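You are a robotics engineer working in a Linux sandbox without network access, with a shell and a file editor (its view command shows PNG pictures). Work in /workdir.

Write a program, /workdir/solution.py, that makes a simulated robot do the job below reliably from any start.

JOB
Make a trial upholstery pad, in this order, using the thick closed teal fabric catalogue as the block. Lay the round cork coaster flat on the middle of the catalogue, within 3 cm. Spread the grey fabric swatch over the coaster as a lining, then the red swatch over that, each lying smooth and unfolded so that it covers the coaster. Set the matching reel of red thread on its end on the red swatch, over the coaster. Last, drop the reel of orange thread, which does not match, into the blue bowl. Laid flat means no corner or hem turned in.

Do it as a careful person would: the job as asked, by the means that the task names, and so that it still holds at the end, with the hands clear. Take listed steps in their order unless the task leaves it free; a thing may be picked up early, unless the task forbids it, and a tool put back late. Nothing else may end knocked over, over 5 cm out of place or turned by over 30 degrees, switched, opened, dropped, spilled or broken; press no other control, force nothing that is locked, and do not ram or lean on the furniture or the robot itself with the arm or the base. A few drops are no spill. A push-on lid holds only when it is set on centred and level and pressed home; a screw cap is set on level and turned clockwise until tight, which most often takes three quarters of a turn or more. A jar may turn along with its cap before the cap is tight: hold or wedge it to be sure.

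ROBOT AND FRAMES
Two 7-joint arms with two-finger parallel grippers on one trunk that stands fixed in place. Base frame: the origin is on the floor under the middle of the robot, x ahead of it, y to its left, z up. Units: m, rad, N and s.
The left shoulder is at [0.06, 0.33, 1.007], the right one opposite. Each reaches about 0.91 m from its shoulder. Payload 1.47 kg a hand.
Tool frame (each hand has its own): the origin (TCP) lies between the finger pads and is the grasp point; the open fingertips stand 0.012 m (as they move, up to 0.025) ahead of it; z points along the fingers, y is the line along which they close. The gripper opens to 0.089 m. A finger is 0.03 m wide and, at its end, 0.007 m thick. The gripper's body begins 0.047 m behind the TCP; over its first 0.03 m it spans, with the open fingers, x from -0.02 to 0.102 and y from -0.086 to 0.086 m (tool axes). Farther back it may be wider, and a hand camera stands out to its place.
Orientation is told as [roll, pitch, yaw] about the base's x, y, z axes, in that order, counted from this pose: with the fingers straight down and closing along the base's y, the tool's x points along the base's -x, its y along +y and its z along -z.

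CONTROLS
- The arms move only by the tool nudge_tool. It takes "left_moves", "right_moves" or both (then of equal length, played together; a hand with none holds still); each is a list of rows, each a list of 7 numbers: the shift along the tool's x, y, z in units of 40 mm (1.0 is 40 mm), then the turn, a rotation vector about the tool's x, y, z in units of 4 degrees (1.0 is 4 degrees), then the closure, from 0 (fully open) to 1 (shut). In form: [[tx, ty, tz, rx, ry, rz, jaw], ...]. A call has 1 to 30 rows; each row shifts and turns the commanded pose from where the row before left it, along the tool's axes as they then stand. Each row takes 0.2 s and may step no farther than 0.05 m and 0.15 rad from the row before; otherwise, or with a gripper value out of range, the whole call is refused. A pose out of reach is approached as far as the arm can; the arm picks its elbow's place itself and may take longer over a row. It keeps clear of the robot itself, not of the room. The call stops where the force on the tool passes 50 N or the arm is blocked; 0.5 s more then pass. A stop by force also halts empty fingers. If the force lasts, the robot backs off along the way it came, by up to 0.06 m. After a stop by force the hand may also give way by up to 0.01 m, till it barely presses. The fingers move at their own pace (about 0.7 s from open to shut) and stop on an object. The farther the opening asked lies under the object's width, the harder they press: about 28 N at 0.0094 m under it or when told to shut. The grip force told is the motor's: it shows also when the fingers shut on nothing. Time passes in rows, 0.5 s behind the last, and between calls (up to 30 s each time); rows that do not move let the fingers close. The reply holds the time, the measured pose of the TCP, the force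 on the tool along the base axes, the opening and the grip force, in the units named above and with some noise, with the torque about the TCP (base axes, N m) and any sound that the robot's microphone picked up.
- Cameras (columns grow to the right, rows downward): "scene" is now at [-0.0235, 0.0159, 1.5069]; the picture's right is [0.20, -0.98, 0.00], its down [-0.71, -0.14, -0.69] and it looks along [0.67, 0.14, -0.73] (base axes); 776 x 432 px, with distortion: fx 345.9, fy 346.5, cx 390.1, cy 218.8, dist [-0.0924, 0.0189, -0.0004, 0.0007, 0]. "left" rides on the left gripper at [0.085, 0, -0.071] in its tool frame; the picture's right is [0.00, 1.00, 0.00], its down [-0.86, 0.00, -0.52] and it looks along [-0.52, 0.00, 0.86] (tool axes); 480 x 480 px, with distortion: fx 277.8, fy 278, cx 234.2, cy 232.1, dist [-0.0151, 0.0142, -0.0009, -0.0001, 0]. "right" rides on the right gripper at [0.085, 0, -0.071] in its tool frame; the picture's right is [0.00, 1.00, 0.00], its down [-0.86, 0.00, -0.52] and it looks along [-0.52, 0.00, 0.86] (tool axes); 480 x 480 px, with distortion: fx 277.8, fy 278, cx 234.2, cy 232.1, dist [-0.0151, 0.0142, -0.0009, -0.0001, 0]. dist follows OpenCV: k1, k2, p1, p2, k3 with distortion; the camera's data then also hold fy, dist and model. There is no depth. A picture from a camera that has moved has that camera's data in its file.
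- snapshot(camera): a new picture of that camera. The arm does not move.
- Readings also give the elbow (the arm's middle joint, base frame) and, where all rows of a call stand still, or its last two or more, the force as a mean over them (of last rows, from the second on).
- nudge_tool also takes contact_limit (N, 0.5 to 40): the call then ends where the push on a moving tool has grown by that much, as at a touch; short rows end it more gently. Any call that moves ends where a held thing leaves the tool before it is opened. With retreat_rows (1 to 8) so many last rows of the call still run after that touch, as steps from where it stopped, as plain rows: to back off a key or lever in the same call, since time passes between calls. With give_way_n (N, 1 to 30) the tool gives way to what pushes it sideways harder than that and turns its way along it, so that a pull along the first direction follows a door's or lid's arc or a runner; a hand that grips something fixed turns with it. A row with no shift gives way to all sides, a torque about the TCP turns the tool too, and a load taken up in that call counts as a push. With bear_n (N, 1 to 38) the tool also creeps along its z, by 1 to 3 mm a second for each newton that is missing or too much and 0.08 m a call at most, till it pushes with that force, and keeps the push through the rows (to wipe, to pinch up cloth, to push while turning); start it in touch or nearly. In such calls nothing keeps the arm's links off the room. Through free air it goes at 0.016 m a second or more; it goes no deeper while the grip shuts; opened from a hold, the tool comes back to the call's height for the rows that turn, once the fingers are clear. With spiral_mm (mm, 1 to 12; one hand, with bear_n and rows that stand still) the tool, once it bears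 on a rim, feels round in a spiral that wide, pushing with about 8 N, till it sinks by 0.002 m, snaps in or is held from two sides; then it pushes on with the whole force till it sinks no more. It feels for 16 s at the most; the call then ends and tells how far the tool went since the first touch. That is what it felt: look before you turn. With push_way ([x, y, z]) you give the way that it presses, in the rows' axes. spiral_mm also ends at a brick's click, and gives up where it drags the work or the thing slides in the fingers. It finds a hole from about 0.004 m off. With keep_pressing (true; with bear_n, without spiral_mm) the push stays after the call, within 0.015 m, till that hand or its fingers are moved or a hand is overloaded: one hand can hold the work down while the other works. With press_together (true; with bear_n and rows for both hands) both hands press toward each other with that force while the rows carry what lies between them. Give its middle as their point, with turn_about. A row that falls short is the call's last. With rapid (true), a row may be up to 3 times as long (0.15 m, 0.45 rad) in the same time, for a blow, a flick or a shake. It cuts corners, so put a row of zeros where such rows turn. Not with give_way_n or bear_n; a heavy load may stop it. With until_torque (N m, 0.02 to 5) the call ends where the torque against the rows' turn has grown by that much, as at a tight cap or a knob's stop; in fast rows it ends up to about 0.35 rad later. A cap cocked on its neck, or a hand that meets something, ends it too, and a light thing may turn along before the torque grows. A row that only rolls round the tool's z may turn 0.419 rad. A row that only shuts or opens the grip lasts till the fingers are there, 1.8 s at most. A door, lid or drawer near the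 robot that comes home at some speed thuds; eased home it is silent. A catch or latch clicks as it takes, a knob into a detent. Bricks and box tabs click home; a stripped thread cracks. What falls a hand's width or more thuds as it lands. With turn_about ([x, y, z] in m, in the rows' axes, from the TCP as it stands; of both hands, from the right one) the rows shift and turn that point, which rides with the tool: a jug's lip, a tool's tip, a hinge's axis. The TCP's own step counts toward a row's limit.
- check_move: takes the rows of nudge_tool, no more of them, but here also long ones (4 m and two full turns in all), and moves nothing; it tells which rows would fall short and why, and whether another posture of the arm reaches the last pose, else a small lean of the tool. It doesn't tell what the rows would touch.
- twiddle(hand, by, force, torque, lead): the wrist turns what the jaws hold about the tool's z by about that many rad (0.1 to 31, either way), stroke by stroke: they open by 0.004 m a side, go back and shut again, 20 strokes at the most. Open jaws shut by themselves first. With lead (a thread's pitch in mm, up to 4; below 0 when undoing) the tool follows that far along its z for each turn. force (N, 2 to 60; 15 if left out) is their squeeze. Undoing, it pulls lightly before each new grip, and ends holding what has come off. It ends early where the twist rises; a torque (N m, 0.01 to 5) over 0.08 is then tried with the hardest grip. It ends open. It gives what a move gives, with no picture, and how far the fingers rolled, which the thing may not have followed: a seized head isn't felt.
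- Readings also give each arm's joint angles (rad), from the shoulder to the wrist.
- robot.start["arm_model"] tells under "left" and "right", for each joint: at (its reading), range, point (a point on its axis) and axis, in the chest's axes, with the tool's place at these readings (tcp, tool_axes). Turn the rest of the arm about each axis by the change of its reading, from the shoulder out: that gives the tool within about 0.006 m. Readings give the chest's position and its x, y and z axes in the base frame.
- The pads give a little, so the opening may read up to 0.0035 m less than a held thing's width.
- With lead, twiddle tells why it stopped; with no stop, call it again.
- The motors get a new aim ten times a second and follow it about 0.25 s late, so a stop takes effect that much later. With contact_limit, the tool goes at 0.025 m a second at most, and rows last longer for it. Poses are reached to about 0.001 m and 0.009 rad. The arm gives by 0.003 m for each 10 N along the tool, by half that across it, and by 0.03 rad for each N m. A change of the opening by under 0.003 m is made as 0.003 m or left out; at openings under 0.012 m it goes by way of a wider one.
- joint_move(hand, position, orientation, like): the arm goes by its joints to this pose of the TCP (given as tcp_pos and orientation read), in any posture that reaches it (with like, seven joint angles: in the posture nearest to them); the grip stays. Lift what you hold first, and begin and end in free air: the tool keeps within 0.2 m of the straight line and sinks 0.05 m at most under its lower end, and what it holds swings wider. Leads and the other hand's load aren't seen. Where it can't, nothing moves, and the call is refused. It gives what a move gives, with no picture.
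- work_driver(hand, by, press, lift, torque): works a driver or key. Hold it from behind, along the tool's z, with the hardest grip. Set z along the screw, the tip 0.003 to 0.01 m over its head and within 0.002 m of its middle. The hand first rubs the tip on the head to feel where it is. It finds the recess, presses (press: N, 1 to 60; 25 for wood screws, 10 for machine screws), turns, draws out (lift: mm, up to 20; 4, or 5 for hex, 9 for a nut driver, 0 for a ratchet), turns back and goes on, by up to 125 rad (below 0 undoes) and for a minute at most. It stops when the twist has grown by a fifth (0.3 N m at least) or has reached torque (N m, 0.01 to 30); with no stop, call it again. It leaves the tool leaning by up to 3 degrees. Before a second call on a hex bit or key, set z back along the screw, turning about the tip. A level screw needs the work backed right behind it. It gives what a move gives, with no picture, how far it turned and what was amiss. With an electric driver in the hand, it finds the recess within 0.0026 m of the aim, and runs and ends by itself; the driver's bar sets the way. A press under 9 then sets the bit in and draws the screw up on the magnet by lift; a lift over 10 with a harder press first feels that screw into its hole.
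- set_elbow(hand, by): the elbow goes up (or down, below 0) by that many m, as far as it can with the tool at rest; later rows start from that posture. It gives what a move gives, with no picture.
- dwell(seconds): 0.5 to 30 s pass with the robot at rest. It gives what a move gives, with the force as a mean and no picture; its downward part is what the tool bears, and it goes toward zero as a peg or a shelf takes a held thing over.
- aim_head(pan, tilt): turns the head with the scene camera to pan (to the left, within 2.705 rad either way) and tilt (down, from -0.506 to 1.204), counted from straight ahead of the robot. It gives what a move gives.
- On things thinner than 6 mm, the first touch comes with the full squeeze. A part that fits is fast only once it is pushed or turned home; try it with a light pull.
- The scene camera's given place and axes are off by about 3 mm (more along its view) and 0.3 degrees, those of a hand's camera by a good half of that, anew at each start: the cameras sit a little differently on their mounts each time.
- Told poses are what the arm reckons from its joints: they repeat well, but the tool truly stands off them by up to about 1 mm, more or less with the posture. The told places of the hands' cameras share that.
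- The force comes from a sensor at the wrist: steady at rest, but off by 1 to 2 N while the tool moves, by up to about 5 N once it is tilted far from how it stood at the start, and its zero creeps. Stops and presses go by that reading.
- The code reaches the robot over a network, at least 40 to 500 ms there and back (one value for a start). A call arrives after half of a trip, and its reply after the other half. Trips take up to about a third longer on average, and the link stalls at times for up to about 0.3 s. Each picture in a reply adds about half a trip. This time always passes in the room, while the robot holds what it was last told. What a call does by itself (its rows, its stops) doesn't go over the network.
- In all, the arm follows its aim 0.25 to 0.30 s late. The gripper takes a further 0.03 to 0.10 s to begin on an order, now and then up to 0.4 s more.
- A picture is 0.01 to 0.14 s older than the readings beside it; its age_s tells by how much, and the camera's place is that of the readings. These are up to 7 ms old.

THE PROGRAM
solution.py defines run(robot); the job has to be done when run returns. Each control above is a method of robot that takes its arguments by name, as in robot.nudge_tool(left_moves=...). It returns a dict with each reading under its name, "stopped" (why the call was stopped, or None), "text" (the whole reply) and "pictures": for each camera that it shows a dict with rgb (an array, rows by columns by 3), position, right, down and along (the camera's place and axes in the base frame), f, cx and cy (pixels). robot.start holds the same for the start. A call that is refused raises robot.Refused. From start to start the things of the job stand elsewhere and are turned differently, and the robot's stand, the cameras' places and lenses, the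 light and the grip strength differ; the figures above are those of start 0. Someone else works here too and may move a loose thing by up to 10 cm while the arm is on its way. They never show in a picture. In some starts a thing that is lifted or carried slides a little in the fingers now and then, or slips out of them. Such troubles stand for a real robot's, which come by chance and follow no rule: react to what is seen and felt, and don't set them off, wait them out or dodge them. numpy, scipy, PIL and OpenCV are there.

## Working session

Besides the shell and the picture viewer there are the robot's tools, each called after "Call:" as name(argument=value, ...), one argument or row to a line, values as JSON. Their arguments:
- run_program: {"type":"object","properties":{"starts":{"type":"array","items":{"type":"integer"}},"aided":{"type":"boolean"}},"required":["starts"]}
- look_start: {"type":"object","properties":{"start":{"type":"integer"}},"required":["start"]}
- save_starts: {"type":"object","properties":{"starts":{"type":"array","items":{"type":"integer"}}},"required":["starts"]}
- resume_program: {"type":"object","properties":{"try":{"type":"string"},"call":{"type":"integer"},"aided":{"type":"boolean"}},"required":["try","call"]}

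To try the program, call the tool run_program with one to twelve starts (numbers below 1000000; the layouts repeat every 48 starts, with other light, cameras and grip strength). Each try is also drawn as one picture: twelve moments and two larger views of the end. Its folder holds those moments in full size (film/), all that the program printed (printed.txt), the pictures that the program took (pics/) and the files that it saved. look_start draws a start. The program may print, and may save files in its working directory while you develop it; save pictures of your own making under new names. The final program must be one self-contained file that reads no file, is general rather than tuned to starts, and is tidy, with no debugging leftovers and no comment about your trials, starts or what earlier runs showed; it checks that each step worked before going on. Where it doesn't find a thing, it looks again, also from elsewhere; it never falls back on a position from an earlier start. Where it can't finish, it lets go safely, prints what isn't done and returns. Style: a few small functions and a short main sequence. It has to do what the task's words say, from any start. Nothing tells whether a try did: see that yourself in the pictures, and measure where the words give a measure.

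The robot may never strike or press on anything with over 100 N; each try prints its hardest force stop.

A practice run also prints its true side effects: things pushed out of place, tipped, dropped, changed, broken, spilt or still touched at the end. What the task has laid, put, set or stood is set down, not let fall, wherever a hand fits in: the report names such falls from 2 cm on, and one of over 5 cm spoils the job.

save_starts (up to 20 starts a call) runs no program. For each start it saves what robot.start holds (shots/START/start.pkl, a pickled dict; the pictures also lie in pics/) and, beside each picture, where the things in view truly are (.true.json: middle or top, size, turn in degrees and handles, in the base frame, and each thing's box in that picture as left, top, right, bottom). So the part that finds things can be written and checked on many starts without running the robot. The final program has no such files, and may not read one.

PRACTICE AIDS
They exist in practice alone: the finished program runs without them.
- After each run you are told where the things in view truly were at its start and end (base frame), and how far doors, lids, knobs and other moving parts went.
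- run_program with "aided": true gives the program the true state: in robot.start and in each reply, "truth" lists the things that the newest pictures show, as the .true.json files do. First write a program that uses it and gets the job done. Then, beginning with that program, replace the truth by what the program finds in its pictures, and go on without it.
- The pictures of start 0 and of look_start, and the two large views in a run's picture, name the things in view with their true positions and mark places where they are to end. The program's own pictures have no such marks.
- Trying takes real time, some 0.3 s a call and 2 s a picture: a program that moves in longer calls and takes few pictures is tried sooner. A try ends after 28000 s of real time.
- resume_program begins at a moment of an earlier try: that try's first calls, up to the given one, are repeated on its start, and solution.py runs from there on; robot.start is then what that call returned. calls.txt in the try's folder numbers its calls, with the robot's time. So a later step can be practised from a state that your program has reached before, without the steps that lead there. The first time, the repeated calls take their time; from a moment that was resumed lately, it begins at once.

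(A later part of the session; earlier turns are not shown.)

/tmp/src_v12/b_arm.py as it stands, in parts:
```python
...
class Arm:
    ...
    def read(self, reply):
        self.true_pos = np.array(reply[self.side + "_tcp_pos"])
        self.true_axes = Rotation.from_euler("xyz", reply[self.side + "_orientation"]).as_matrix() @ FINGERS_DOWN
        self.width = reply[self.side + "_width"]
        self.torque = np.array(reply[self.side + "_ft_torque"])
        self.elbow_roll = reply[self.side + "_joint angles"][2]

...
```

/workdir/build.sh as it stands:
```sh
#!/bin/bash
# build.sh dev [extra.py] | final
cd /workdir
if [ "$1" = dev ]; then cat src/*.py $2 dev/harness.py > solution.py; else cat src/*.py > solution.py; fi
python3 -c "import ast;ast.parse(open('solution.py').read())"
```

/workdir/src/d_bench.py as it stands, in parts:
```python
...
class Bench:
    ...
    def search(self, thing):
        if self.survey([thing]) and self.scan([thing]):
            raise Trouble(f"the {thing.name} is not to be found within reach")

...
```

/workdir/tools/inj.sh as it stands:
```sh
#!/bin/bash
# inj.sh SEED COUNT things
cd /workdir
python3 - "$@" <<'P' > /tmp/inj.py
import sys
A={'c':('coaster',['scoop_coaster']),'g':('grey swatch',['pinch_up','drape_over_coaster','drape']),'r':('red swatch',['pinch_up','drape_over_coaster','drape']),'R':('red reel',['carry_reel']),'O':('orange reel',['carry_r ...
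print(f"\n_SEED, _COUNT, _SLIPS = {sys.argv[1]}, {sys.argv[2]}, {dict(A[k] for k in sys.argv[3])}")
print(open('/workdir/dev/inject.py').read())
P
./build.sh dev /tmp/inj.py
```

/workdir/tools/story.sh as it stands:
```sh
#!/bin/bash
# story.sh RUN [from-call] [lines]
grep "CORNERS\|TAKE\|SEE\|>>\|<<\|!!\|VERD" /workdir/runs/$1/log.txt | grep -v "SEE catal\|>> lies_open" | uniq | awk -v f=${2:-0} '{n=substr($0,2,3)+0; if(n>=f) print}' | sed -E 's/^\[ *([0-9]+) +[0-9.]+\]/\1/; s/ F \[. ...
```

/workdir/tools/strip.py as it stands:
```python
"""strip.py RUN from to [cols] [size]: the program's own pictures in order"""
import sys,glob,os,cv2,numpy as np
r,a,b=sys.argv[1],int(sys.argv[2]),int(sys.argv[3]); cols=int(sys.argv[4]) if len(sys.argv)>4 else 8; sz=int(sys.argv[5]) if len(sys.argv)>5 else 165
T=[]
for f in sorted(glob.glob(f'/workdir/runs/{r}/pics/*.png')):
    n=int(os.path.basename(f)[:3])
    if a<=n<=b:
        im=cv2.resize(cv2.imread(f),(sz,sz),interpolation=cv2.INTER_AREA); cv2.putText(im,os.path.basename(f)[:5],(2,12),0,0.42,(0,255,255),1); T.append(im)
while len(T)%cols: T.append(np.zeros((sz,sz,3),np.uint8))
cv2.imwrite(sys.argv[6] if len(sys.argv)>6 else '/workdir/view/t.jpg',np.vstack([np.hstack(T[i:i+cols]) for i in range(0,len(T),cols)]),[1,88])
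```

```bash
cd /workdir && cp solution.py /tmp/solution_v12.py && tools/inj.sh 5 1 RO && tail -5 solution.py
```

```text
    except Exception:
        _log(_tb.format_exc()); print(_tb.format_exc()[-600:])
    try: globals().get("_verdict", _verdict_full)(_Spy(robot))
    except Exception: _log(_tb.format_exc())
    _pickle.dump(_state['views'], open('views.pkl', 'wb'))
```

Call:
run_program(
  starts=[315,321,280,7014,7019,7021,7011,7015,7016,7013,7023,7025],
  aided=true,
)

```text
start 315: the program ran to its end; ended at 380 s after 203 calls; force stops 0; side effects: none; picture: runs/097_start315/film.png
truly, at the start (base frame, m): coaster middle [0.631, 0.316, 0.753], turned -122.0 degrees; fabric catalogue middle [0.546, 0.03, 0.764], turned 31.0 degrees; fabric swatch middle [0.796, 0.089, 0.751], its own corners [[0.729, 0.153, 0.751], [0.733, 0.024, 0.751], [0.862, 0.026, 0.751], [0.858, 0.155, 0.751]], 100% lying open; coaster top [0.631, 0.316, 0.756], turned -122.0 degrees; fabric swatch middle [0.796, -0.071, 0.751], its own corners [[0.734, -0.003, 0.752], [0.728, -0.132, 0.751], [0.857, -0.139, 0.751], [0.863, -0.01, 0.751]], 100% lying open; thread spool middle [0.475, -0.248, 0.771], turned -154.0 degrees; thread spool middle [0.62, -0.33, 0.771], turned -24.0 degrees; slop bowl middle [0.567, -0.474, 0.793], turned 125.0 degrees; fabric catalogue cover middle [0.544, 0.033, 0.776], turned to -0.0 degrees (shut 0.0, open 178.0)
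truly, at the end (base frame, m): fabric catalogue middle [0.546, 0.03, 0.764], turned 31.0 degrees; fabric swatch middle [0.547, 0.032, 0.783], its own corners [[0.554, 0.123, 0.779], [0.457, 0.038, 0.779], [0.538, -0.058, 0.779], [0.637, 0.025, 0.779]], 100% lying open; coaster top [0.546, 0.031, 0.784], turned -99.0 degrees; fabric swatch middle [0.545, 0.036, 0.785], its own corners [[0.455, 0.052, 0.78], [0.529, -0.052, 0.78], [0.634, 0.022, 0.781], [0.556, 0.125, 0.781]], 100% lying open; thread spool middle [0.55, 0.029, 0.808], turned -107.0 degrees; thread spool middle [0.56, -0.475, 0.77], turned 79.0 degrees; slop bowl middle [0.567, -0.474, 0.793], turned 125.0 degrees
truly, parts that move: fabric catalogue cover turns from 0 (shut) to 178 (open) degrees: -0 at the start, -0 to -0 on the way, -0 at the end; sewing drawer slides from 0 (shut) to 320 (open) mm: 0 at the start, 0 to 0 on the way, 0 at the end; sticky lint roll turns from 0 (shut) to 360 (open) degrees: -0 at the start, -0 to -0 on the way, -0 at the end; dial turns from 0 (shut) to 355 (open) degrees: 0 at the start, 0 to 0 on the way, 0 at the end; linen drawer slides from 0 (shut) to 320 (open) mm: 0 at the start, 0 to 0 on the way, 0 at the end

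start 321: the program ran to its end; ended at 424 s after 232 calls; force stops 0; side effects: none; picture: runs/097_start321/film.png
truly, at the start (base frame, m): coaster middle [0.63, 0.405, 0.753], turned -122.0 degrees; fabric catalogue middle [0.545, 0.043, 0.764], turned -152.0 degrees; fabric swatch middle [0.796, 0.089, 0.751], its own corners [[0.729, 0.153, 0.751], [0.733, 0.024, 0.751], [0.862, 0.026, 0.751], [0.858, 0.155, 0.751]], 100% lying open; coaster top [0.63, 0.405, 0.756], turned -122.0 degrees; fabric swatch middle [0.796, -0.071, 0.751], its own corners [[0.734, -0.003, 0.752], [0.728, -0.132, 0.751], [0.857, -0.139, 0.751], [0.863, -0.01, 0.751]], 100% lying open; thread spool middle [0.478, -0.122, 0.771], turned -57.0 degrees; thread spool middle [0.614, -0.15, 0.771], turned -77.0 degrees; slop bowl middle [0.553, -0.564, 0.793], turned -124.0 degrees; fabric catalogue cover middle [0.547, 0.04, 0.776], turned to -0.0 degrees (shut 0.0, open 178.0)
truly, at the end (base frame, m): fabric catalogue middle [0.545, 0.043, 0.764], turned -152.0 degrees; fabric swatch middle [0.54, 0.037, 0.783], its own corners [[0.571, 0.124, 0.779], [0.455, 0.067, 0.779], [0.507, -0.047, 0.779], [0.624, 0.007, 0.779]], 100% lying open; coaster top [0.55, 0.043, 0.784], turned -101.0 degrees; fabric swatch middle [0.542, 0.047, 0.786], its own corners [[0.456, 0.077, 0.78], [0.514, -0.038, 0.781], [0.628, 0.021, 0.781], [0.565, 0.132, 0.779]], 100% lying open; thread spool middle [0.553, 0.054, 0.808], turned -118.0 degrees; thread spool middle [0.548, -0.565, 0.77], turned -24.0 degrees; slop bowl middle [0.553, -0.564, 0.793], turned -124.0 degrees
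truly, parts that move: fabric catalogue cover turns from 0 (shut) to 178 (open) degrees: -0 at the start, -0 to -0 on the way, -0 at the end; sewing drawer slides from 0 (shut) to 320 (open) mm: 0 at the start, 0 to 0 on the way, 0 at the end; sticky lint roll turns from 0 (shut) to 360 (open) degrees: -0 at the start, -0 to -0 on the way, -0 at the end; dial turns from 0 (shut) to 355 (open) degrees: 0 at the start, 0 to 0 on the way, 0 at the end; linen drawer slides from 0 (shut) to 320 (open) mm: 0 at the start, 0 to 0 on the way, 0 at the end; iron heat dial turns from 0 (shut) to 270 (open) degrees: 0 at the start, 0 to 0 on the way, 0 at the end

start 280: the program ran to its end; ended at 447 s after 210 calls; force stops 0; side effects: none; picture: runs/097_start280/film.png
truly, at the start (base frame, m): coaster middle [0.584, 0.34, 0.753], turned 86.0 degrees; fabric catalogue middle [0.564, 0.04, 0.764], turned 94.0 degrees; fabric swatch middle [0.846, 0.139, 0.751], its own corners [[0.779, 0.203, 0.751], [0.783, 0.074, 0.751], [0.912, 0.076, 0.751], [0.908, 0.205, 0.751]], 100% lying open; coaster top [0.584, 0.34, 0.756], turned 86.0 degrees; fabric swatch middle [0.846, -0.021, 0.751], its own corners [[0.784, 0.048, 0.752], [0.778, -0.082, 0.751], [0.907, -0.089, 0.751], [0.913, 0.041, 0.751]], 100% lying open; thread spool middle [0.556, -0.334, 0.771], turned 6.0 degrees; thread spool middle [0.507, -0.202, 0.771], turned -49.0 degrees; slop bowl middle [0.6, -0.526, 0.793], turned -93.0 degrees; fabric catalogue cover middle [0.561, 0.04, 0.776], turned to -0.0 degrees (shut 0.0, open 178.0)
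truly, at the end (base frame, m): fabric catalogue middle [0.564, 0.04, 0.764], turned 94.0 degrees; fabric swatch middle [0.564, 0.035, 0.783], its own corners [[0.611, 0.113, 0.779], [0.487, 0.081, 0.779], [0.515, -0.041, 0.779], [0.641, -0.012, 0.779]], 100% lying open; coaster top [0.567, 0.038, 0.784], turned 104.0 degrees; fabric swatch middle [0.563, 0.035, 0.785], its own corners [[0.484, 0.08, 0.781], [0.52, -0.043, 0.781], [0.639, -0.013, 0.781], [0.608, 0.112, 0.781]], 100% lying open; thread spool middle [0.566, 0.039, 0.808], turned 13.0 degrees; thread spool middle [0.601, -0.526, 0.777], turned -82.0 degrees; slop bowl middle [0.6, -0.526, 0.793], turned -93.0 degrees
truly, parts that move: fabric catalogue cover turns from 0 (shut) to 178 (open) degrees: -0 at the start, -0 to -0 on the way, -0 at the end; sewing drawer slides from 0 (shut) to 320 (open) mm: 0 at the start, 0 to 0 on the way, 0 at the end; sticky lint roll turns from 0 (shut) to 360 (open) degrees: -0 at the start, -0 to -0 on the way, -0 at the end; dial turns from 0 (shut) to 355 (open) degrees: 0 at the start, 0 to 0 on the way, 0 at the end; linen drawer slides from 0 (shut) to 320 (open) mm: 0 at the start, 0 to 0 on the way, 0 at the end; iron heat dial turns from 0 (shut) to 270 (open) degrees: 0 at the start, 0 to 0 on the way, 0 at the end

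start 7014: the program ran to its end; ended at 566 s after 252 calls; force stops 0; side effects: none; picture: runs/097_start7014/film.png
truly, at the start (base frame, m): coaster middle [0.623, 0.451, 0.753], turned -83.0 degrees; fabric catalogue middle [0.555, 0.243, 0.764], turned 77.0 degrees; fabric swatch middle [0.796, 0.089, 0.751], its own corners [[0.729, 0.153, 0.751], [0.733, 0.024, 0.751], [0.862, 0.026, 0.751], [0.858, 0.155, 0.751]], 100% lying open; coaster top [0.623, 0.451, 0.756], turned -83.0 degrees; fabric swatch middle [0.796, -0.071, 0.751], its own corners [[0.734, -0.003, 0.752], [0.728, -0.132, 0.751], [0.857, -0.139, 0.751], [0.863, -0.01, 0.751]], 100% lying open; thread spool middle [0.704, -0.253, 0.771], turned -29.0 degrees; thread spool middle [0.464, -0.158, 0.771], turned -93.0 degrees; slop bowl middle [0.592, -0.487, 0.793], turned 132.0 degrees
truly, at the end (base frame, m): fabric catalogue middle [0.555, 0.243, 0.764], turned 77.0 degrees; fabric swatch middle [0.557, 0.252, 0.783], its own corners [[0.48, 0.203, 0.779], [0.607, 0.179, 0.779], [0.633, 0.299, 0.779], [0.507, 0.326, 0.779]], 100% lying open; coaster top [0.556, 0.246, 0.784], turned -64.0 degrees; fabric swatch middle [0.551, 0.248, 0.785], its own corners [[0.482, 0.188, 0.779], [0.611, 0.181, 0.78], [0.619, 0.309, 0.78], [0.49, 0.312, 0.779]], 100% lying open; thread spool middle [0.557, 0.246, 0.808], turned 12.0 degrees; thread spool middle [0.593, -0.487, 0.777], turned -133.0 degrees; slop bowl middle [0.592, -0.487, 0.793], turned 132.0 degrees
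truly, parts that move: fabric catalogue cover turns from 0 (shut) to 178 (open) degrees: -0 at the start, -0 to -0 on the way, -0 at the end; sewing drawer slides from 0 (shut) to 320 (open) mm: 0 at the start, 0 to 0 on the way, 0 at the end; sticky lint roll turns from 0 (shut) to 360 (open) degrees: -0 at the start, -0 to -0 on the way, -0 at the end; dial turns from 0 (shut) to 355 (open) degrees: 0 at the start, 0 to 0 on the way, 0 at the end; linen drawer slides from 0 (shut) to 320 (open) mm: 0 at the start, 0 to 0 on the way, 0 at the end

start 7019: the program ran to its end; ended at 333 s after 185 calls; force stops 0; side effects: none; picture: runs/097_start7019/film.png
truly, at the start (base frame, m): coaster middle [0.66, 0.389, 0.753], turned 87.0 degrees; fabric catalogue middle [0.575, -0.053, 0.764], turned -176.0 degrees; fabric swatch middle [0.846, 0.039, 0.751], its own corners [[0.779, 0.103, 0.751], [0.783, -0.026, 0.751], [0.912, -0.024, 0.751], [0.908, 0.105, 0.751]], 100% lying open; coaster top [0.66, 0.389, 0.756], turned 87.0 degrees; fabric swatch middle [0.846, -0.121, 0.751], its own corners [[0.784, -0.053, 0.752], [0.778, -0.182, 0.751], [0.907, -0.189, 0.751], [0.913, -0.06, 0.751]], 100% lying open; thread spool middle [0.619, -0.298, 0.771], turned -30.0 degrees; thread spool middle [0.72, -0.382, 0.771], turned -88.0 degrees; slop bowl middle [0.58, -0.426, 0.793], turned 27.0 degrees; fabric catalogue cover middle [0.575, -0.056, 0.776], turned to -0.0 degrees (shut 0.0, open 178.0)
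truly, at the end (base frame, m): fabric catalogue middle [0.575, -0.053, 0.764], turned -176.0 degrees; fabric swatch middle [0.58, -0.055, 0.783], its own corners [[0.519, 0.013, 0.779], [0.513, -0.116, 0.779], [0.641, -0.122, 0.779], [0.644, 0.007, 0.779]], 100% lying open; coaster top [0.579, -0.055, 0.784], turned 108.0 degrees; fabric swatch middle [0.578, -0.052, 0.785], its own corners [[0.519, -0.122, 0.781], [0.647, -0.11, 0.78], [0.635, 0.018, 0.779], [0.507, 0.002, 0.779]], 100% lying open; thread spool middle [0.578, -0.055, 0.808], turned -27.0 degrees; slop bowl middle [0.58, -0.426, 0.793], turned 27.0 degrees
truly, parts that move: fabric catalogue cover turns from 0 (shut) to 178 (open) degrees: -0 at the start, -0 to -0 on the way, -0 at the end; sewing drawer slides from 0 (shut) to 320 (open) mm: 0 at the start, 0 to 0 on the way, 0 at the end; sticky lint roll turns from 0 (shut) to 360 (open) degrees: -0 at the start, -0 to -0 on the way, -0 at the end; dial turns from 0 (shut) to 355 (open) degrees: 0 at the start, 0 to 0 on the way, 0 at the end; linen drawer slides from 0 (shut) to 320 (open) mm: 0 at the start, 0 to 0 on the way, 0 at the end

start 7021: the program ran to its end; ended at 393 s after 217 calls; force stops 0; side effects: none; picture: runs/097_start7021/film.png
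truly, at the start (base frame, m): coaster middle [0.548, 0.523, 0.753], turned -77.0 degrees; fabric catalogue middle [0.472, 0.097, 0.764], turned 179.0 degrees; fabric swatch middle [0.746, 0.139, 0.751], its own corners [[0.679, 0.203, 0.751], [0.683, 0.074, 0.751], [0.812, 0.076, 0.751], [0.808, 0.205, 0.751]], 100% lying open; coaster top [0.548, 0.523, 0.756], turned -77.0 degrees; fabric swatch middle [0.746, -0.021, 0.751], its own corners [[0.684, 0.047, 0.752], [0.678, -0.082, 0.751], [0.807, -0.089, 0.751], [0.813, 0.04, 0.751]], 100% lying open; thread spool middle [0.642, -0.082, 0.771], turned -131.0 degrees; thread spool middle [0.499, -0.077, 0.771], turned 67.0 degrees; slop bowl middle [0.525, -0.514, 0.793], turned 54.0 degrees; fabric catalogue cover middle [0.472, 0.094, 0.776], turned to -0.0 degrees (shut 0.0, open 178.0)
truly, at the end (base frame, m): fabric catalogue middle [0.472, 0.097, 0.764], turned 179.0 degrees; fabric swatch middle [0.468, 0.1, 0.783], its own corners [[0.525, 0.172, 0.779], [0.397, 0.155, 0.779], [0.41, 0.031, 0.779], [0.539, 0.044, 0.779]], 100% lying open; coaster top [0.475, 0.101, 0.784], turned -57.0 degrees; fabric swatch middle [0.471, 0.102, 0.785], its own corners [[0.404, 0.039, 0.781], [0.533, 0.037, 0.78], [0.536, 0.165, 0.78], [0.407, 0.164, 0.78]], 100% lying open; thread spool middle [0.474, 0.101, 0.808], turned -57.0 degrees; thread spool middle [0.527, -0.514, 0.77], turned -12.0 degrees; slop bowl middle [0.525, -0.514, 0.793], turned 54.0 degrees
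truly, parts that move: fabric catalogue cover turns from 0 (shut) to 178 (open) degrees: -0 at the start, -0 to -0 on the way, -0 at the end; sewing drawer slides from 0 (shut) to 320 (open) mm: 0 at the start, 0 to 0 on the way, 0 at the end; sticky lint roll turns from 0 (shut) to 360 (open) degrees: -0 at the start, -0 to -0 on the way, -0 at the end; dial turns from 0 (shut) to 355 (open) degrees: 0 at the start, 0 to 0 on the way, 0 at the end; linen drawer slides from 0 (shut) to 320 (open) mm: 0 at the start, 0 to 0 on the way, 0 at the end; iron heat dial turns from 0 (shut) to 270 (open) degrees: 0 at the start, 0 to 0 on the way, 0 at the end

start 7011: the program ran to its end; ended at 439 s after 214 calls; force stops 0; side effects: none; picture: runs/097_start7011/film.png
truly, at the start (base frame, m): coaster middle [0.552, 0.323, 0.753], turned 71.0 degrees; fabric catalogue middle [0.547, 0.047, 0.764], turned 124.0 degrees; fabric swatch middle [0.796, 0.139, 0.751], its own corners [[0.729, 0.203, 0.751], [0.733, 0.074, 0.751], [0.862, 0.076, 0.751], [0.858, 0.205, 0.751]], 100% lying open; coaster top [0.552, 0.323, 0.756], turned 71.0 degrees; fabric swatch middle [0.796, -0.021, 0.751], its own corners [[0.734, 0.048, 0.752], [0.728, -0.082, 0.751], [0.857, -0.089, 0.751], [0.863, 0.041, 0.751]], 100% lying open; thread spool middle [0.459, -0.324, 0.771], turned -14.0 degrees; thread spool middle [0.652, -0.207, 0.771], turned 133.0 degrees; slop bowl middle [0.615, -0.463, 0.793], turned -82.0 degrees; fabric catalogue cover middle [0.544, 0.045, 0.776], turned to -0.0 degrees (shut 0.0, open 178.0)
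truly, at the end (base frame, m): fabric catalogue middle [0.547, 0.047, 0.764], turned 124.0 degrees; fabric swatch middle [0.544, 0.043, 0.783], its own corners [[0.561, 0.134, 0.779], [0.455, 0.059, 0.779], [0.525, -0.044, 0.779], [0.633, 0.027, 0.779]], 100% lying open; coaster top [0.547, 0.044, 0.784], turned 98.0 degrees; fabric swatch middle [0.546, 0.046, 0.785], its own corners [[0.456, 0.062, 0.781], [0.531, -0.043, 0.781], [0.636, 0.033, 0.78], [0.557, 0.135, 0.78]], 100% lying open; thread spool middle [0.541, 0.048, 0.808], turned 37.0 degrees; thread spool middle [0.616, -0.462, 0.777], turned 120.0 degrees; slop bowl middle [0.615, -0.463, 0.793], turned -83.0 degrees
truly, parts that move: fabric catalogue cover turns from 0 (shut) to 178 (open) degrees: -0 at the start, -0 to -0 on the way, -0 at the end; sewing drawer slides from 0 (shut) to 320 (open) mm: 0 at the start, 0 to 0 on the way, 0 at the end; sticky lint roll turns from 0 (shut) to 360 (open) degrees: -0 at the start, -0 to -0 on the way, -0 at the end; dial turns from 0 (shut) to 355 (open) degrees: 0 at the start, 0 to 0 on the way, 0 at the end; linen drawer slides from 0 (shut) to 320 (open) mm: 0 at the start, 0 to 0 on the way, 0 at the end; iron heat dial turns from 0 (shut) to 270 (open) degrees: 0 at the start, 0 to 0 on the way, 0 at the end

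start 7015: the program ran to its end; ended at 408 s after 206 calls; force stops 0; side effects: none; picture: runs/097_start7015/film.png
truly, at the start (base frame, m): coaster middle [0.663, 0.301, 0.753], turned 46.0 degrees; fabric catalogue middle [0.572, -0.091, 0.764], turned -91.0 degrees; fabric swatch middle [0.846, 0.089, 0.751], its own corners [[0.779, 0.153, 0.751], [0.783, 0.024, 0.751], [0.912, 0.026, 0.751], [0.908, 0.155, 0.751]], 100% lying open; coaster top [0.663, 0.301, 0.756], turned 46.0 degrees; fabric swatch middle [0.846, -0.071, 0.751], its own corners [[0.784, -0.002, 0.752], [0.778, -0.132, 0.751], [0.907, -0.139, 0.751], [0.913, -0.009, 0.751]], 100% lying open; thread spool middle [0.586, -0.368, 0.771], turned -175.0 degrees; thread spool middle [0.697, -0.107, 0.771], turned -76.0 degrees; slop bowl middle [0.594, -0.496, 0.793], turned -147.0 degrees; fabric catalogue cover middle [0.575, -0.091, 0.776], turned to -0.0 degrees (shut 0.0, open 178.0)
truly, at the end (base frame, m): fabric catalogue middle [0.572, -0.091, 0.764], turned -91.0 degrees; fabric swatch middle [0.573, -0.097, 0.783], its own corners [[0.505, -0.036, 0.779], [0.514, -0.165, 0.779], [0.642, -0.156, 0.779], [0.628, -0.027, 0.779]], 100% lying open; coaster top [0.576, -0.097, 0.784], turned 80.0 degrees; fabric swatch middle [0.578, -0.097, 0.786], its own corners [[0.511, -0.035, 0.781], [0.519, -0.164, 0.781], [0.642, -0.16, 0.78], [0.639, -0.031, 0.779]], 100% lying open; thread spool middle [0.573, -0.094, 0.808], turned -38.0 degrees; thread spool middle [0.593, -0.493, 0.777], turned -101.0 degrees; slop bowl middle [0.594, -0.496, 0.793], turned -147.0 degrees
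truly, parts that move: fabric catalogue cover turns from 0 (shut) to 178 (open) degrees: -0 at the start, -0 to -0 on the way, -0 at the end; sewing drawer slides from 0 (shut) to 320 (open) mm: 0 at the start, 0 to 0 on the way, 0 at the end; sticky lint roll turns from 0 (shut) to 360 (open) degrees: -0 at the start, -0 to -0 on the way, -0 at the end; dial turns from 0 (shut) to 355 (open) degrees: 0 at the start, 0 to 0 on the way, 0 at the end; linen drawer slides from 0 (shut) to 320 (open) mm: 0 at the start, 0 to 0 on the way, 0 at the end

start 7016: the program ran to its end; ended at 481 s after 249 calls; force stops 0; side effects: none; picture: runs/097_start7016/film.png
truly, at the start (base frame, m): coaster middle [0.705, 0.432, 0.753], turned -30.0 degrees; fabric catalogue middle [0.637, 0.142, 0.764], turned -95.0 degrees; fabric swatch middle [0.846, 0.089, 0.751], its own corners [[0.779, 0.153, 0.751], [0.783, 0.024, 0.751], [0.912, 0.026, 0.751], [0.908, 0.155, 0.751]], 100% lying open; coaster top [0.705, 0.432, 0.756], turned -30.0 degrees; fabric swatch middle [0.846, -0.071, 0.751], its own corners [[0.784, -0.002, 0.752], [0.778, -0.132, 0.751], [0.907, -0.139, 0.751], [0.913, -0.009, 0.751]], 100% lying open; thread spool middle [0.535, -0.229, 0.771], turned -139.0 degrees; thread spool middle [0.582, -0.13, 0.771], turned 29.0 degrees; slop bowl middle [0.665, -0.297, 0.793], turned -169.0 degrees; fabric catalogue cover middle [0.64, 0.142, 0.776], turned to -0.0 degrees (shut 0.0, open 178.0)
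truly, at the end (base frame, m): fabric catalogue middle [0.637, 0.142, 0.764], turned -95.0 degrees; fabric swatch middle [0.635, 0.136, 0.783], its own corners [[0.574, 0.203, 0.779], [0.569, 0.073, 0.779], [0.698, 0.071, 0.779], [0.697, 0.199, 0.779]], 100% lying open; coaster top [0.639, 0.138, 0.784], turned 2.0 degrees; fabric swatch middle [0.644, 0.144, 0.785], its own corners [[0.585, 0.073, 0.781], [0.713, 0.09, 0.779], [0.703, 0.21, 0.779], [0.576, 0.201, 0.781]], 100% lying open; thread spool middle [0.641, 0.135, 0.808], turned 169.0 degrees; thread spool middle [0.666, -0.297, 0.777], turned 14.0 degrees; slop bowl middle [0.665, -0.297, 0.793], turned -169.0 degrees
truly, parts that move: fabric catalogue cover turns from 0 (shut) to 178 (open) degrees: -0 at the start, -0 to -0 on the way, -0 at the end; sewing drawer slides from 0 (shut) to 320 (open) mm: 0 at the start, 0 to 0 on the way, 0 at the end; sticky lint roll turns from 0 (shut) to 360 (open) degrees: -0 at the start, -0 to -0 on the way, -0 at the end; dial turns from 0 (shut) to 355 (open) degrees: 0 at the start, 0 to 0 on the way, 0 at the end

start 7013: the program ran to its end; ended at 335 s after 182 calls; force stops 0; side effects: none; picture: runs/097_start7013/film.png
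truly, at the start (base frame, m): coaster middle [0.643, 0.293, 0.753], turned -49.0 degrees; fabric catalogue middle [0.581, -0.08, 0.764], turned -64.0 degrees; fabric swatch middle [0.846, 0.039, 0.751], its own corners [[0.779, 0.103, 0.751], [0.783, -0.026, 0.751], [0.912, -0.024, 0.751], [0.908, 0.105, 0.751]], 100% lying open; coaster top [0.643, 0.293, 0.756], turned -49.0 degrees; fabric swatch middle [0.846, -0.121, 0.751], its own corners [[0.784, -0.052, 0.752], [0.778, -0.182, 0.751], [0.907, -0.189, 0.751], [0.913, -0.059, 0.751]], 100% lying open; thread spool middle [0.746, -0.205, 0.771], turned -121.0 degrees; thread spool middle [0.64, -0.358, 0.771], turned 117.0 degrees; slop bowl middle [0.558, -0.515, 0.793], turned 97.0 degrees; fabric catalogue cover middle [0.584, -0.078, 0.776], turned to -0.0 degrees (shut 0.0, open 178.0)
truly, at the end (base frame, m): fabric catalogue middle [0.581, -0.08, 0.764], turned -64.0 degrees; fabric swatch middle [0.584, -0.082, 0.783], its own corners [[0.62, 0.002, 0.779], [0.5, -0.048, 0.779], [0.551, -0.166, 0.779], [0.668, -0.111, 0.779]], 100% lying open; coaster top [0.583, -0.086, 0.784], turned -28.0 degrees; fabric swatch middle [0.582, -0.084, 0.786], its own corners [[0.495, -0.062, 0.779], [0.562, -0.172, 0.78], [0.671, -0.103, 0.78], [0.598, 0.003, 0.779]], 100% lying open; thread spool middle [0.582, -0.084, 0.808], turned -16.0 degrees; thread spool middle [0.568, -0.519, 0.77], turned 69.0 degrees; slop bowl middle [0.558, -0.515, 0.793], turned 97.0 degrees
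truly, parts that move: fabric catalogue cover turns from 0 (shut) to 178 (open) degrees: -0 at the start, -0 to -0 on the way, -0 at the end; sewing drawer slides from 0 (shut) to 320 (open) mm: 0 at the start, 0 to 0 on the way, 0 at the end; sticky lint roll turns from 0 (shut) to 360 (open) degrees: -0 at the start, -0 to -0 on the way, -0 at the end; dial turns from 0 (shut) to 355 (open) degrees: 0 at the start, 0 to 0 on the way, 0 at the end; linen drawer slides from 0 (shut) to 320 (open) mm: 0 at the start, 0 to 0 on the way, 0 at the end

start 7023: the program ran to its end; ended at 336 s after 184 calls; force stops 0; side effects: none; picture: runs/097_start7023/film.png
truly, at the start (base frame, m): coaster middle [0.28, 0.565, 0.753], turned 134.0 degrees; fabric catalogue middle [0.471, 0.449, 0.764], turned -31.0 degrees; fabric swatch middle [0.535, 0.662, 0.751], its own corners [[0.442, 0.659, 0.751], [0.537, 0.571, 0.751], [0.626, 0.663, 0.751], [0.532, 0.752, 0.751]], 100% lying open; coaster top [0.28, 0.565, 0.756], turned 134.0 degrees; fabric swatch middle [0.648, 0.548, 0.751], its own corners [[0.556, 0.553, 0.752], [0.643, 0.457, 0.751], [0.74, 0.544, 0.751], [0.652, 0.639, 0.751]], 100% lying open; thread spool middle [0.377, 0.337, 0.771], turned 26.0 degrees; thread spool middle [0.578, 0.246, 0.771], turned -45.0 degrees; slop bowl middle [0.807, 0.107, 0.793], turned 171.0 degrees; fabric swatch middle [0.309, 0.888, 0.751], its own corners [[0.216, 0.884, 0.751], [0.312, 0.797, 0.751], [0.4, 0.891, 0.751], [0.304, 0.978, 0.751]], 100% lying open
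truly, at the end (base frame, m): fabric catalogue middle [0.446, 0.465, 0.764], turned -29.0 degrees; fabric swatch middle [0.442, 0.468, 0.783], its own corners [[0.354, 0.445, 0.779], [0.467, 0.382, 0.779], [0.53, 0.493, 0.779], [0.415, 0.553, 0.779]], 100% lying open; fabric swatch middle [0.446, 0.467, 0.785], its own corners [[0.365, 0.425, 0.779], [0.489, 0.388, 0.779], [0.525, 0.511, 0.779], [0.4, 0.542, 0.78]], 100% lying open; thread spool middle [0.435, 0.442, 0.809], turned 95.0 degrees; thread spool middle [0.807, 0.109, 0.777], turned -48.0 degrees; slop bowl middle [0.807, 0.107, 0.793], turned 171.0 degrees
truly, parts that move: fabric catalogue cover turns from 0 (shut) to 178 (open) degrees: -0 at the start, -0 to -0 on the way, -0 at the end; sticky lint roll turns from 0 (shut) to 360 (open) degrees: -0 at the start, -0 to -0 on the way, -0 at the end; sewing drawer slides from 0 (shut) to 320 (open) mm: 0 at the start, 0 to 0 on the way, 0 at the end; dial turns from 0 (shut) to 355 (open) degrees: 0 at the start, 0 to 0 on the way, 0 at the end; linen drawer slides from 0 (shut) to 320 (open) mm: 0 at the start, 0 to 0 on the way, 0 at the end

start 7025: the program ran to its end; ended at 372 s after 212 calls; force stops 0; side effects: none; picture: runs/097_start7025/film.png
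truly, at the start (base frame, m): coaster middle [0.631, 0.46, 0.753], turned -89.0 degrees; fabric catalogue middle [0.582, 0.278, 0.764], turned -3.0 degrees; fabric swatch middle [0.796, 0.139, 0.751], its own corners [[0.729, 0.203, 0.751], [0.733, 0.074, 0.751], [0.862, 0.076, 0.751], [0.858, 0.205, 0.751]], 100% lying open; coaster top [0.631, 0.46, 0.756], turned -89.0 degrees; fabric swatch middle [0.796, -0.021, 0.751], its own corners [[0.734, 0.047, 0.752], [0.728, -0.082, 0.751], [0.857, -0.089, 0.751], [0.863, 0.04, 0.751]], 100% lying open; thread spool middle [0.592, -0.128, 0.771], turned 96.0 degrees; thread spool middle [0.472, 0.014, 0.771], turned 7.0 degrees; slop bowl middle [0.602, -0.279, 0.793], turned -146.0 degrees
truly, at the end (base frame, m): fabric catalogue middle [0.582, 0.278, 0.764], turned -3.0 degrees; fabric swatch middle [0.584, 0.275, 0.783], its own corners [[0.524, 0.345, 0.779], [0.517, 0.216, 0.779], [0.641, 0.206, 0.779], [0.652, 0.334, 0.779]], 100% lying open; coaster top [0.583, 0.277, 0.784], turned -57.0 degrees; fabric swatch middle [0.581, 0.278, 0.785], its own corners [[0.537, 0.357, 0.779], [0.504, 0.232, 0.779], [0.627, 0.2, 0.781], [0.655, 0.327, 0.78]], 100% lying open; thread spool middle [0.582, 0.275, 0.808], turned 132.0 degrees; thread spool middle [0.617, -0.279, 0.77], turned -84.0 degrees; slop bowl middle [0.602, -0.279, 0.793], turned -146.0 degrees
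truly, parts that move: fabric catalogue cover turns from 0 (shut) to 178 (open) degrees: -0 at the start, -0 to -0 on the way, -0 at the end; sewing drawer slides from 0 (shut) to 320 (open) mm: 0 at the start, 0 to 0 on the way, 0 at the end; sticky lint roll turns from 0 (shut) to 360 (open) degrees: -0 at the start, -0 to -0 on the way, -0 at the end; dial turns from 0 (shut) to 355 (open) degrees: 0 at the start, 0 to 0 on the way, 0 at the end
```

```bash
cd /workdir && cat > tools/slips.py <<'E'
import glob,re,sys,numpy as np
for f in sorted(glob.glob(f'runs/{sys.argv[1]}*/log.txt')):
    L=open(f).read().split('\n'); ph=''; step=''
    for i,l in enumerate(L):
        m=re.search(r'>> (\w+) ?(.*)',l)
        if m:
            ph=m[1]
            if ph=='persist': step=m[2]
        inj='injected slip' in l
        nat='left the tool' in l and 'nudge' in l and not any('injected' in x for x in L[i:i+3])
        if inj or nat:
            pos=[re.search(r'nudge \w \[(.*?)\]',x) for x in L[max(i-3,0):i+1]]; pos=[p for p in pos if p]
            p=np.array(pos[-1][1].split(),float)
            nxt=[re.search(r'centre=\[(.*?)\] tilt=([\d.]+)',x) for x in L[i:] if 'SEE '+step in x and 'centre' in x]
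            nxt=[n for n in nxt if n]
            c=np.array(nxt[0][1].split(','),float) if nxt else None
            print('   ',l[:5], 'inj' if inj else 'NAT', step, ph, 'h %.3f'%(p[2]-0.786), None if c is None else 'moved %.3f tilt %s z %.3f'%(np.hypot(*(c-p)[:2]),nxt[0][2],c[2]))
    print(f.split('/')[1], [x[13:] for x in L if 'VERDICT' in x or 'Traceback' in x])
E
python3 tools/slips.py 097
```

```text
    [131  inj red reel carry_reel h 0.018 moved 0.083 tilt 0 z 0.771
    [187  inj orange reel carry_reel h 0.018 moved 0.001 tilt 0 z 0.771
097_start280 ['VERDICT GOOD coaster 4 | margin 10 open 1.0 top 0.787 | margin 8 open 1.0 top 0.791 | reel 1 tilt 0 | bowl 1 | setbacks 2 slips 0 drapes 3 pinches 2']
    [132  inj red reel carry_reel h 0.018 moved 0.013 tilt 0 z 0.771
    [168  inj orange reel carry_reel h 0.103 moved 0.083 tilt 90 z 0.764
097_start315 ['VERDICT GOOD coaster 1 | margin 13 open 1.0 top 0.789 | margin 8 open 1.0 top 0.79 | reel 4 tilt 0 | bowl 7 | setbacks 5 slips 0 drapes 4 pinches 2']
    [143  inj red reel carry_reel h 0.054 moved 0.039 tilt 83 z 0.798
    [200  inj orange reel carry_reel h 0.054 moved 0.052 tilt 90 z 0.764
097_start321 ['VERDICT GOOD coaster 5 | margin 3 open 1.0 top 0.787 | margin 5 open 1.0 top 0.793 | reel 11 tilt 0 | bowl 5 | setbacks 4 slips 0 drapes 3 pinches 2']
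    [152  inj red reel carry_reel h 0.018 moved 0.009 tilt 0 z 0.771
    [188  inj orange reel carry_reel h 0.018 moved 0.002 tilt 0 z 0.771
097_start7011 ['VERDICT GOOD coaster 3 | margin 11 open 1.0 top 0.788 | margin 11 open 1.0 top 0.792 | reel 7 tilt 0 | bowl 1 | setbacks 4 slips 0 drapes 2 pinches 2']
    [125  inj red reel carry_reel h 0.054 moved 0.018 tilt 0 z 0.771
    [156  inj orange reel carry_reel h 0.079 moved 0.024 tilt 90 z 0.764
097_start7013 ['VERDICT GOOD coaster 6 | margin 9 open 1.0 top 0.789 | margin 11 open 1.0 top 0.792 | reel 2 tilt 0 | bowl 11 | setbacks 2 slips 0 drapes 3 pinches 2']
    [192  inj red reel carry_reel h 0.018 moved 0.001 tilt 0 z 0.771
    [229  inj orange reel carry_reel h 0.018 moved 0.001 tilt 0 z 0.771
097_start7014 ['VERDICT GOOD coaster 3 | margin 6 open 1.0 top 0.789 | margin 9 open 1.0 top 0.791 | reel 1 tilt 0 | bowl 1 | setbacks 4 slips 0 drapes 7 pinches 3']
    [141  inj red reel carry_reel h 0.042 moved 0.180 tilt 0 z 0.771
    [172  inj orange reel carry_reel h 0.030 moved 0.036 tilt 0 z 0.771
097_start7015 ['VERDICT GOOD coaster 7 | margin 9 open 1.0 top 0.789 | margin 11 open 1.0 top 0.792 | reel 4 tilt 0 | bowl 3 | setbacks 3 slips 0 drapes 4 pinches 2']
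    [135  inj red reel carry_reel h 0.054 moved 0.033 tilt 90 z 0.764
    [225  inj orange reel carry_reel h 0.054 moved 0.004 tilt 0 z 0.771
097_start7016 ['VERDICT GOOD coaster 4 | margin 8 open 1.0 top 0.789 | margin 7 open 1.0 top 0.791 | reel 4 tilt 0 | bowl 1 | setbacks 2 slips 0 drapes 4 pinches 2']
    [133  inj red reel carry_reel h 0.018 moved 0.016 tilt 0 z 0.771
    [162  inj orange reel carry_reel h 0.101 moved 0.046 tilt 90 z 0.764
097_start7019 ['VERDICT GOOD coaster 4 | margin 13 open 1.0 top 0.787 | margin 11 open 1.0 top 0.79 | reel 1 tilt 0 | bowl 20 | setbacks 2 slips 0 drapes 3 pinches 2']
    [134  inj red reel carry_reel h 0.019 moved 0.121 tilt 0 z 0.771
    [193  inj orange reel carry_reel h 0.018 moved 0.021 tilt 90 z 0.764
097_start7021 ['VERDICT GOOD coaster 5 | margin 7 open 1.0 top 0.788 | margin 9 open 1.0 top 0.79 | reel 1 tilt 0 | bowl 2 | setbacks 2 slips 0 drapes 4 pinches 2']
    [144  inj red reel carry_reel h 0.055 moved 0.011 tilt 9 z 0.809
    [161  inj orange reel carry_reel h 0.018 moved 0.035 tilt 0 z 0.771
097_start7023 ['VERDICT BAD coaster 1 | margin 8 open 1.0 top 0.787 | margin 11 open 1.0 top 0.792 | reel 25 tilt 9 | bowl 2 | setbacks 3 slips 0 drapes 3 pinches 2']
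    [125  inj red reel carry_reel h 0.018 moved 0.133 tilt 0 z 0.771
    [174  inj orange reel carry_reel h 0.088 moved 0.036 tilt 90 z 0.764
097_start7025 ['VERDICT GOOD coaster 1 | margin 13 open 1.0 top 0.788 | margin 10 open 1.0 top 0.793 | reel 2 tilt 0 | bowl 15 | setbacks 4 slips 0 drapes 3 pinches 2']
```

```bash
cd /workdir && for d in runs/097_*; do echo "$d: $(grep 'RAISED' $d/log.txt | grep -v 'left the tool' | sed -E 's/^\[ *([0-9]+).*RAISED (\w+) Setback/\1 \2/' | cut -c1-80 | tr '\n' ';')"; done; tools/story.sh 097_start7023 140 14; python3 tools/strip.py 097_start7023 125 152 4 320
```

```text
runs/097_start280: 
runs/097_start315: 178 grasp('the fingers came down on something');178 take_toppled_reel('the fingers came down on something');178 take_reel('the fingers came down on something');
runs/097_start321: 119 grasp('the reel was missed');119 take_reel('the reel was missed');
runs/097_start7011: 128 grasp('the reel was missed');128 take_reel('the reel was missed');
runs/097_start7013: 
runs/097_start7014: 170 grasp('the reel was missed');170 take_reel('the reel was missed');
runs/097_start7015: 23 push_coaster('the coaster has been moved');
runs/097_start7016: 
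runs/097_start7019: 
runs/097_start7021: 
runs/097_start7023: 23 push_coaster('the fingers came down on something');
runs/097_start7025: 136 grasp('the reel was missed');136 take_reel('the reel was missed');
142 << grip lean 40 twist -61 w 0.0273 top [0. 0. 1.]
142 >> carry_reel 
144 !!!! injected slip ('red reel', 'carry_reel') 22
144 << RAISED carry_reel Setback('the held thing left the tool')
151 SEE red reel 0.63 ok [0.435 0.446 0.786] 0 err [-0.  4.] [0.435, 0.442, 0.809] tilt=9
151 >> persist orange reel
153 SEE bowl 0.92 ok [0.807 0.108 0.75 ] 39 err [0. 1.] [0.807, 0.107, 0.793] tilt=0
153 >> take_reel 
155 SEE orange reel 0.01 NO [0.571 0.24  0.75 ] 88 err [-7. -6.] [0.578, 0.246, 0.771] tilt=0
155 SEE orange reel 0.96 ok [0.577 0.246 0.75 ] 0 err [-1.  0.] [0.578, 0.246, 0.771] tilt=0
155 >> grasp 
159 << grip lean 40 twist -1 w 0.0273 top [0. 0. 1.]
159 >> carry_reel 
161 !!!! injected slip ('orange reel', 'carry_reel') 11
```

View /workdir/view/t.jpg

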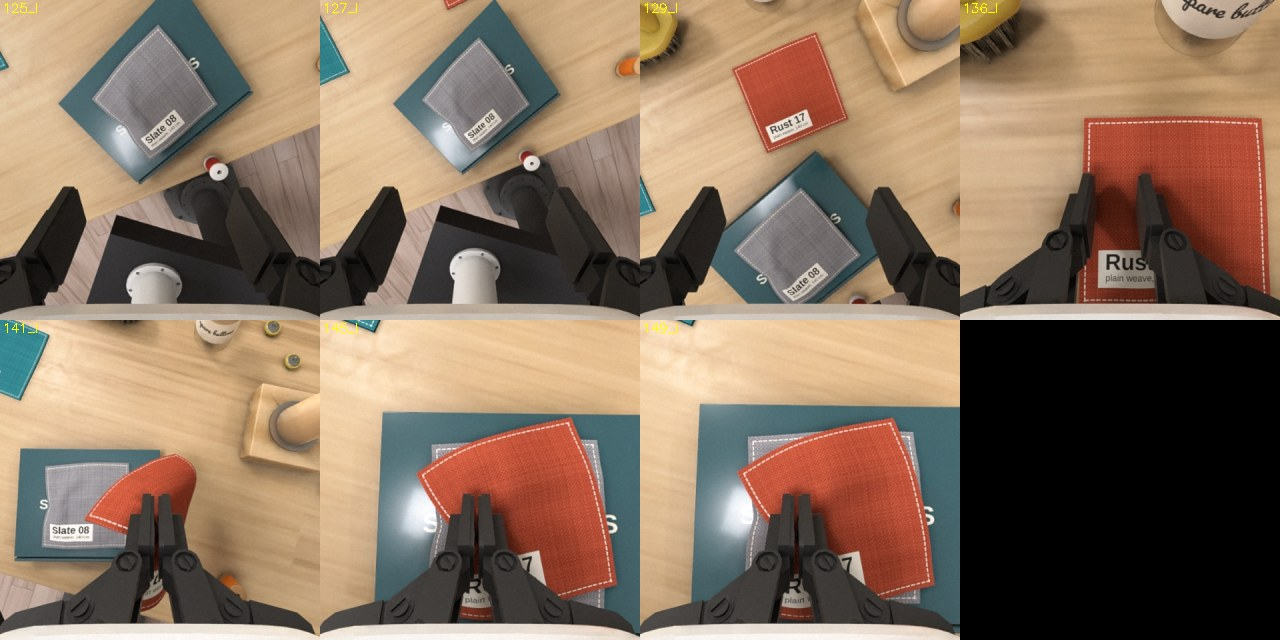

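```bash
cd /workdir && for p in "321 112" "7011 121" "7014 163" "7025 129"; do set -- $p; echo "== $1"; tools/story.sh 097_start$1 $2 16 | grep -v ">> \|RAISED take"; done; echo; tools/story.sh 097_start7023 15 14; grep -c "the reel was missed" runs/0[6-9]*/log.txt | grep -v ":0" | wc -l; ls runs/0[6-9]*/log.txt | wc -l
```

```text
== 321
113 SEE red reel 0.00 NO [0.527 0.031 0.786] 0 err [ 49. 153.] [0.478, -0.122, 0.771] tilt=0
115 SEE red reel 0.00 NO [ 0.367 -0.232  0.75 ] -91 err [-111. -110.] [0.478, -0.122, 0.771] tilt=0
115 SEE red reel 0.80 ok [ 0.479 -0.122  0.75 ] 0 err [1. 0.] [0.478, -0.122, 0.771] tilt=0
119 << RAISED grasp Setback('the reel was missed')
125 SEE red reel 0.00 NO [0.528 0.032 0.786] 0 err [-86. 182.] [0.614, -0.15, 0.771] tilt=0
127 SEE red reel 0.00 NO [ 0.477 -0.164  0.75 ] -87 err [-9. 24.] [0.486, -0.188, 0.771] tilt=0
127 SEE red reel 0.19 NO [ 0.483 -0.079  0.75 ] 0 err [ -3. 109.] [0.486, -0.188, 0.771] tilt=0
131 SEE red reel 0.37 ok [ 0.484 -0.188  0.75 ] 3 err [-2. -0.] [0.486, -0.188, 0.771] tilt=0
135 SEE red reel 0.00 NO [0.525 0.033 0.786] 0 err [-89. 183.] [0.614, -0.15, 0.771] tilt=0
137 SEE red reel -0.00 NO [ 0.374 -0.298  0.75 ] -91 err [-112. -110.] [0.486, -0.188, 0.771] tilt=0
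137 SEE red reel 0.85 ok [ 0.487 -0.19   0.75 ] 0 err [ 1. -2.] [0.486, -0.188, 0.771] tilt=0
== 7011
122 SEE red reel 0.00 NO [0.52  0.031 0.786] 0 err [-132.  238.] [0.652, -0.207, 0.771] tilt=0
124 SEE red reel -0.00 NO [ 0.343 -0.426  0.75 ] -100 err [-116. -102.] [0.459, -0.324, 0.771] tilt=0
124 SEE red reel 0.73 ok [ 0.459 -0.321  0.75 ] 0 err [-0.  3.] [0.459, -0.324, 0.771] tilt=0
128 << RAISED grasp Setback('the reel was missed')
134 SEE red reel 0.00 NO [0.52  0.038 0.786] 0 err [-132.  245.] [0.652, -0.207, 0.771] tilt=0
136 SEE red reel 0.00 NO [ 0.349 -0.431  0.75 ] -100 err [-136.  -24.] [0.485, -0.407, 0.771] tilt=0
136 SEE red reel 0.00 NO [ 0.442 -0.343  0.75 ] 0 err [-43.  64.] [0.485, -0.407, 0.771] tilt=0
140 SEE red reel 0.45 ok [ 0.479 -0.398  0.75 ] -6 err [-6.  9.] [0.485, -0.407, 0.771] tilt=0
144 SEE red reel 0.00 NO [0.52  0.031 0.786] 0 err [-132.  238.] [0.652, -0.207, 0.771] tilt=0
146 SEE red reel 0.00 NO [ 0.369 -0.508  0.75 ] -100 err [-116. -101.] [0.485, -0.407, 0.771] tilt=0
146 SEE red reel 0.81 ok [ 0.487 -0.404  0.75 ] 0 err [2. 3.] [0.485, -0.407, 0.771] tilt=0
== 7014
164 SEE red reel 0.00 NO [0.534 0.246 0.786] 0 err [ 70. 404.] [0.464, -0.158, 0.771] tilt=0
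166 SEE red reel 0.00 NO [ 0.605 -0.362  0.75 ] -94 err [ -99. -109.] [0.704, -0.253, 0.771] tilt=0
166 SEE red reel 0.92 ok [ 0.703 -0.252  0.75 ] 0 err [-1.  1.] [0.704, -0.253, 0.771] tilt=0
170 << RAISED grasp Setback('the reel was missed')
174 SEE red reel 0.00 NO [0.569 0.257 0.786] 0 err [105. 415.] [0.464, -0.158, 0.771] tilt=0
176 SEE red reel 0.00 NO [ 0.593 -0.362  0.75 ] -94 err [ -41. -164.] [0.634, -0.198, 0.771] tilt=0
176 SEE red reel 0.00 NO [ 0.731 -0.243  0.75 ] 0 err [ 97. -45.] [0.634, -0.198, 0.771] tilt=0
180 SEE red reel 0.56 ok [ 0.645 -0.197  0.75 ] -0 err [11.  1.] [0.634, -0.198, 0.771] tilt=0
184 SEE red reel 0.00 NO [0.565 0.241 0.786] 0 err [101. 399.] [0.464, -0.158, 0.771] tilt=0
186 SEE red reel 0.00 NO [ 0.535 -0.307  0.75 ] -94 err [ -99. -109.] [0.634, -0.198, 0.771] tilt=0
186 SEE red reel 0.90 ok [ 0.633 -0.197  0.75 ] 0 err [-1.  1.] [0.634, -0.198, 0.771] tilt=0
== 7025
130 SEE red reel 0.00 NO [0.574 0.292 0.786] 0 err [102. 278.] [0.472, 0.014, 0.771] tilt=0
132 SEE red reel -0.00 NO [ 0.479 -0.16   0.75 ] -86 err [-112. -109.] [0.591, -0.051, 0.771] tilt=0
132 SEE red reel 0.88 ok [ 0.589 -0.05   0.75 ] 0 err [-2.  1.] [0.591, -0.051, 0.771] tilt=0
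136 << RAISED grasp Setback('the reel was missed')
140 SEE red reel 0.00 NO [0.58  0.286 0.786] 0 err [108. 272.] [0.472, 0.014, 0.771] tilt=0
142 SEE red reel 0.04 NO [ 0.634 -0.132  0.75 ] 96 err [ 3. -2.] [0.631, -0.13, 0.771] tilt=0
142 SEE red reel 0.00 NO [ 0.565 -0.044  0.75 ] 0 err [-66.  86.] [0.631, -0.13, 0.771] tilt=0
146 SEE red reel 0.59 ok [ 0.629 -0.13   0.75 ] 8 err [-2. -0.] [0.631, -0.13, 0.771] tilt=0
149 SEE red reel 0.00 NO [0.558 0.28  0.786] 0 err [ 86. 266.] [0.472, 0.014, 0.771] tilt=0
151 SEE red reel 0.00 NO [ 0.519 -0.24   0.75 ] -86 err [-112. -110.] [0.631, -0.13, 0.771] tilt=0
151 SEE red reel 0.82 ok [ 0.633 -0.13   0.75 ] 0 err [ 2. -0.] [0.631, -0.13, 0.771] tilt=0

15 SEE coaster 0.94 ok [0.28  0.566 0.75 ] 39 err [-0.  1.] [0.28, 0.565, 0.753] tilt=0
17 SEE table corner 0.58 ok [-0.022  0.714  0.75 ] 45 
19 SEE table corner 0.97 ok [-0.022  0.716  0.75 ] 44 
21 SEE coaster 0.93 ok [0.28  0.566 0.75 ] 39 err [-0.  1.] [0.28, 0.565, 0.753] tilt=0
21 >> push_coaster 
23 << RAISED push_coaster Setback('the fingers came down on something')
29 SEE coaster 0.93 ok [0.281 0.566 0.75 ] 39 err [1. 1.] [0.28, 0.565, 0.753] tilt=0
31 SEE coaster 0.94 ok [0.28  0.565 0.75 ] 39 err [-0. -0.] [0.28, 0.565, 0.753] tilt=0
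31 >> drag_coaster 
39 SEE coaster 0.94 ok [0.26  0.582 0.75 ] 39 err [-1.  1.] [0.261, 0.581, 0.753] tilt=0
39 >> push_coaster 
51 SEE coaster 0.95 ok [0.051 0.756 0.75 ] 39 err [ 0. -1.] [0.051, 0.757, 0.753] tilt=0
51 >> scoop_coaster 
57 << scoop_coaster True
9
102
```

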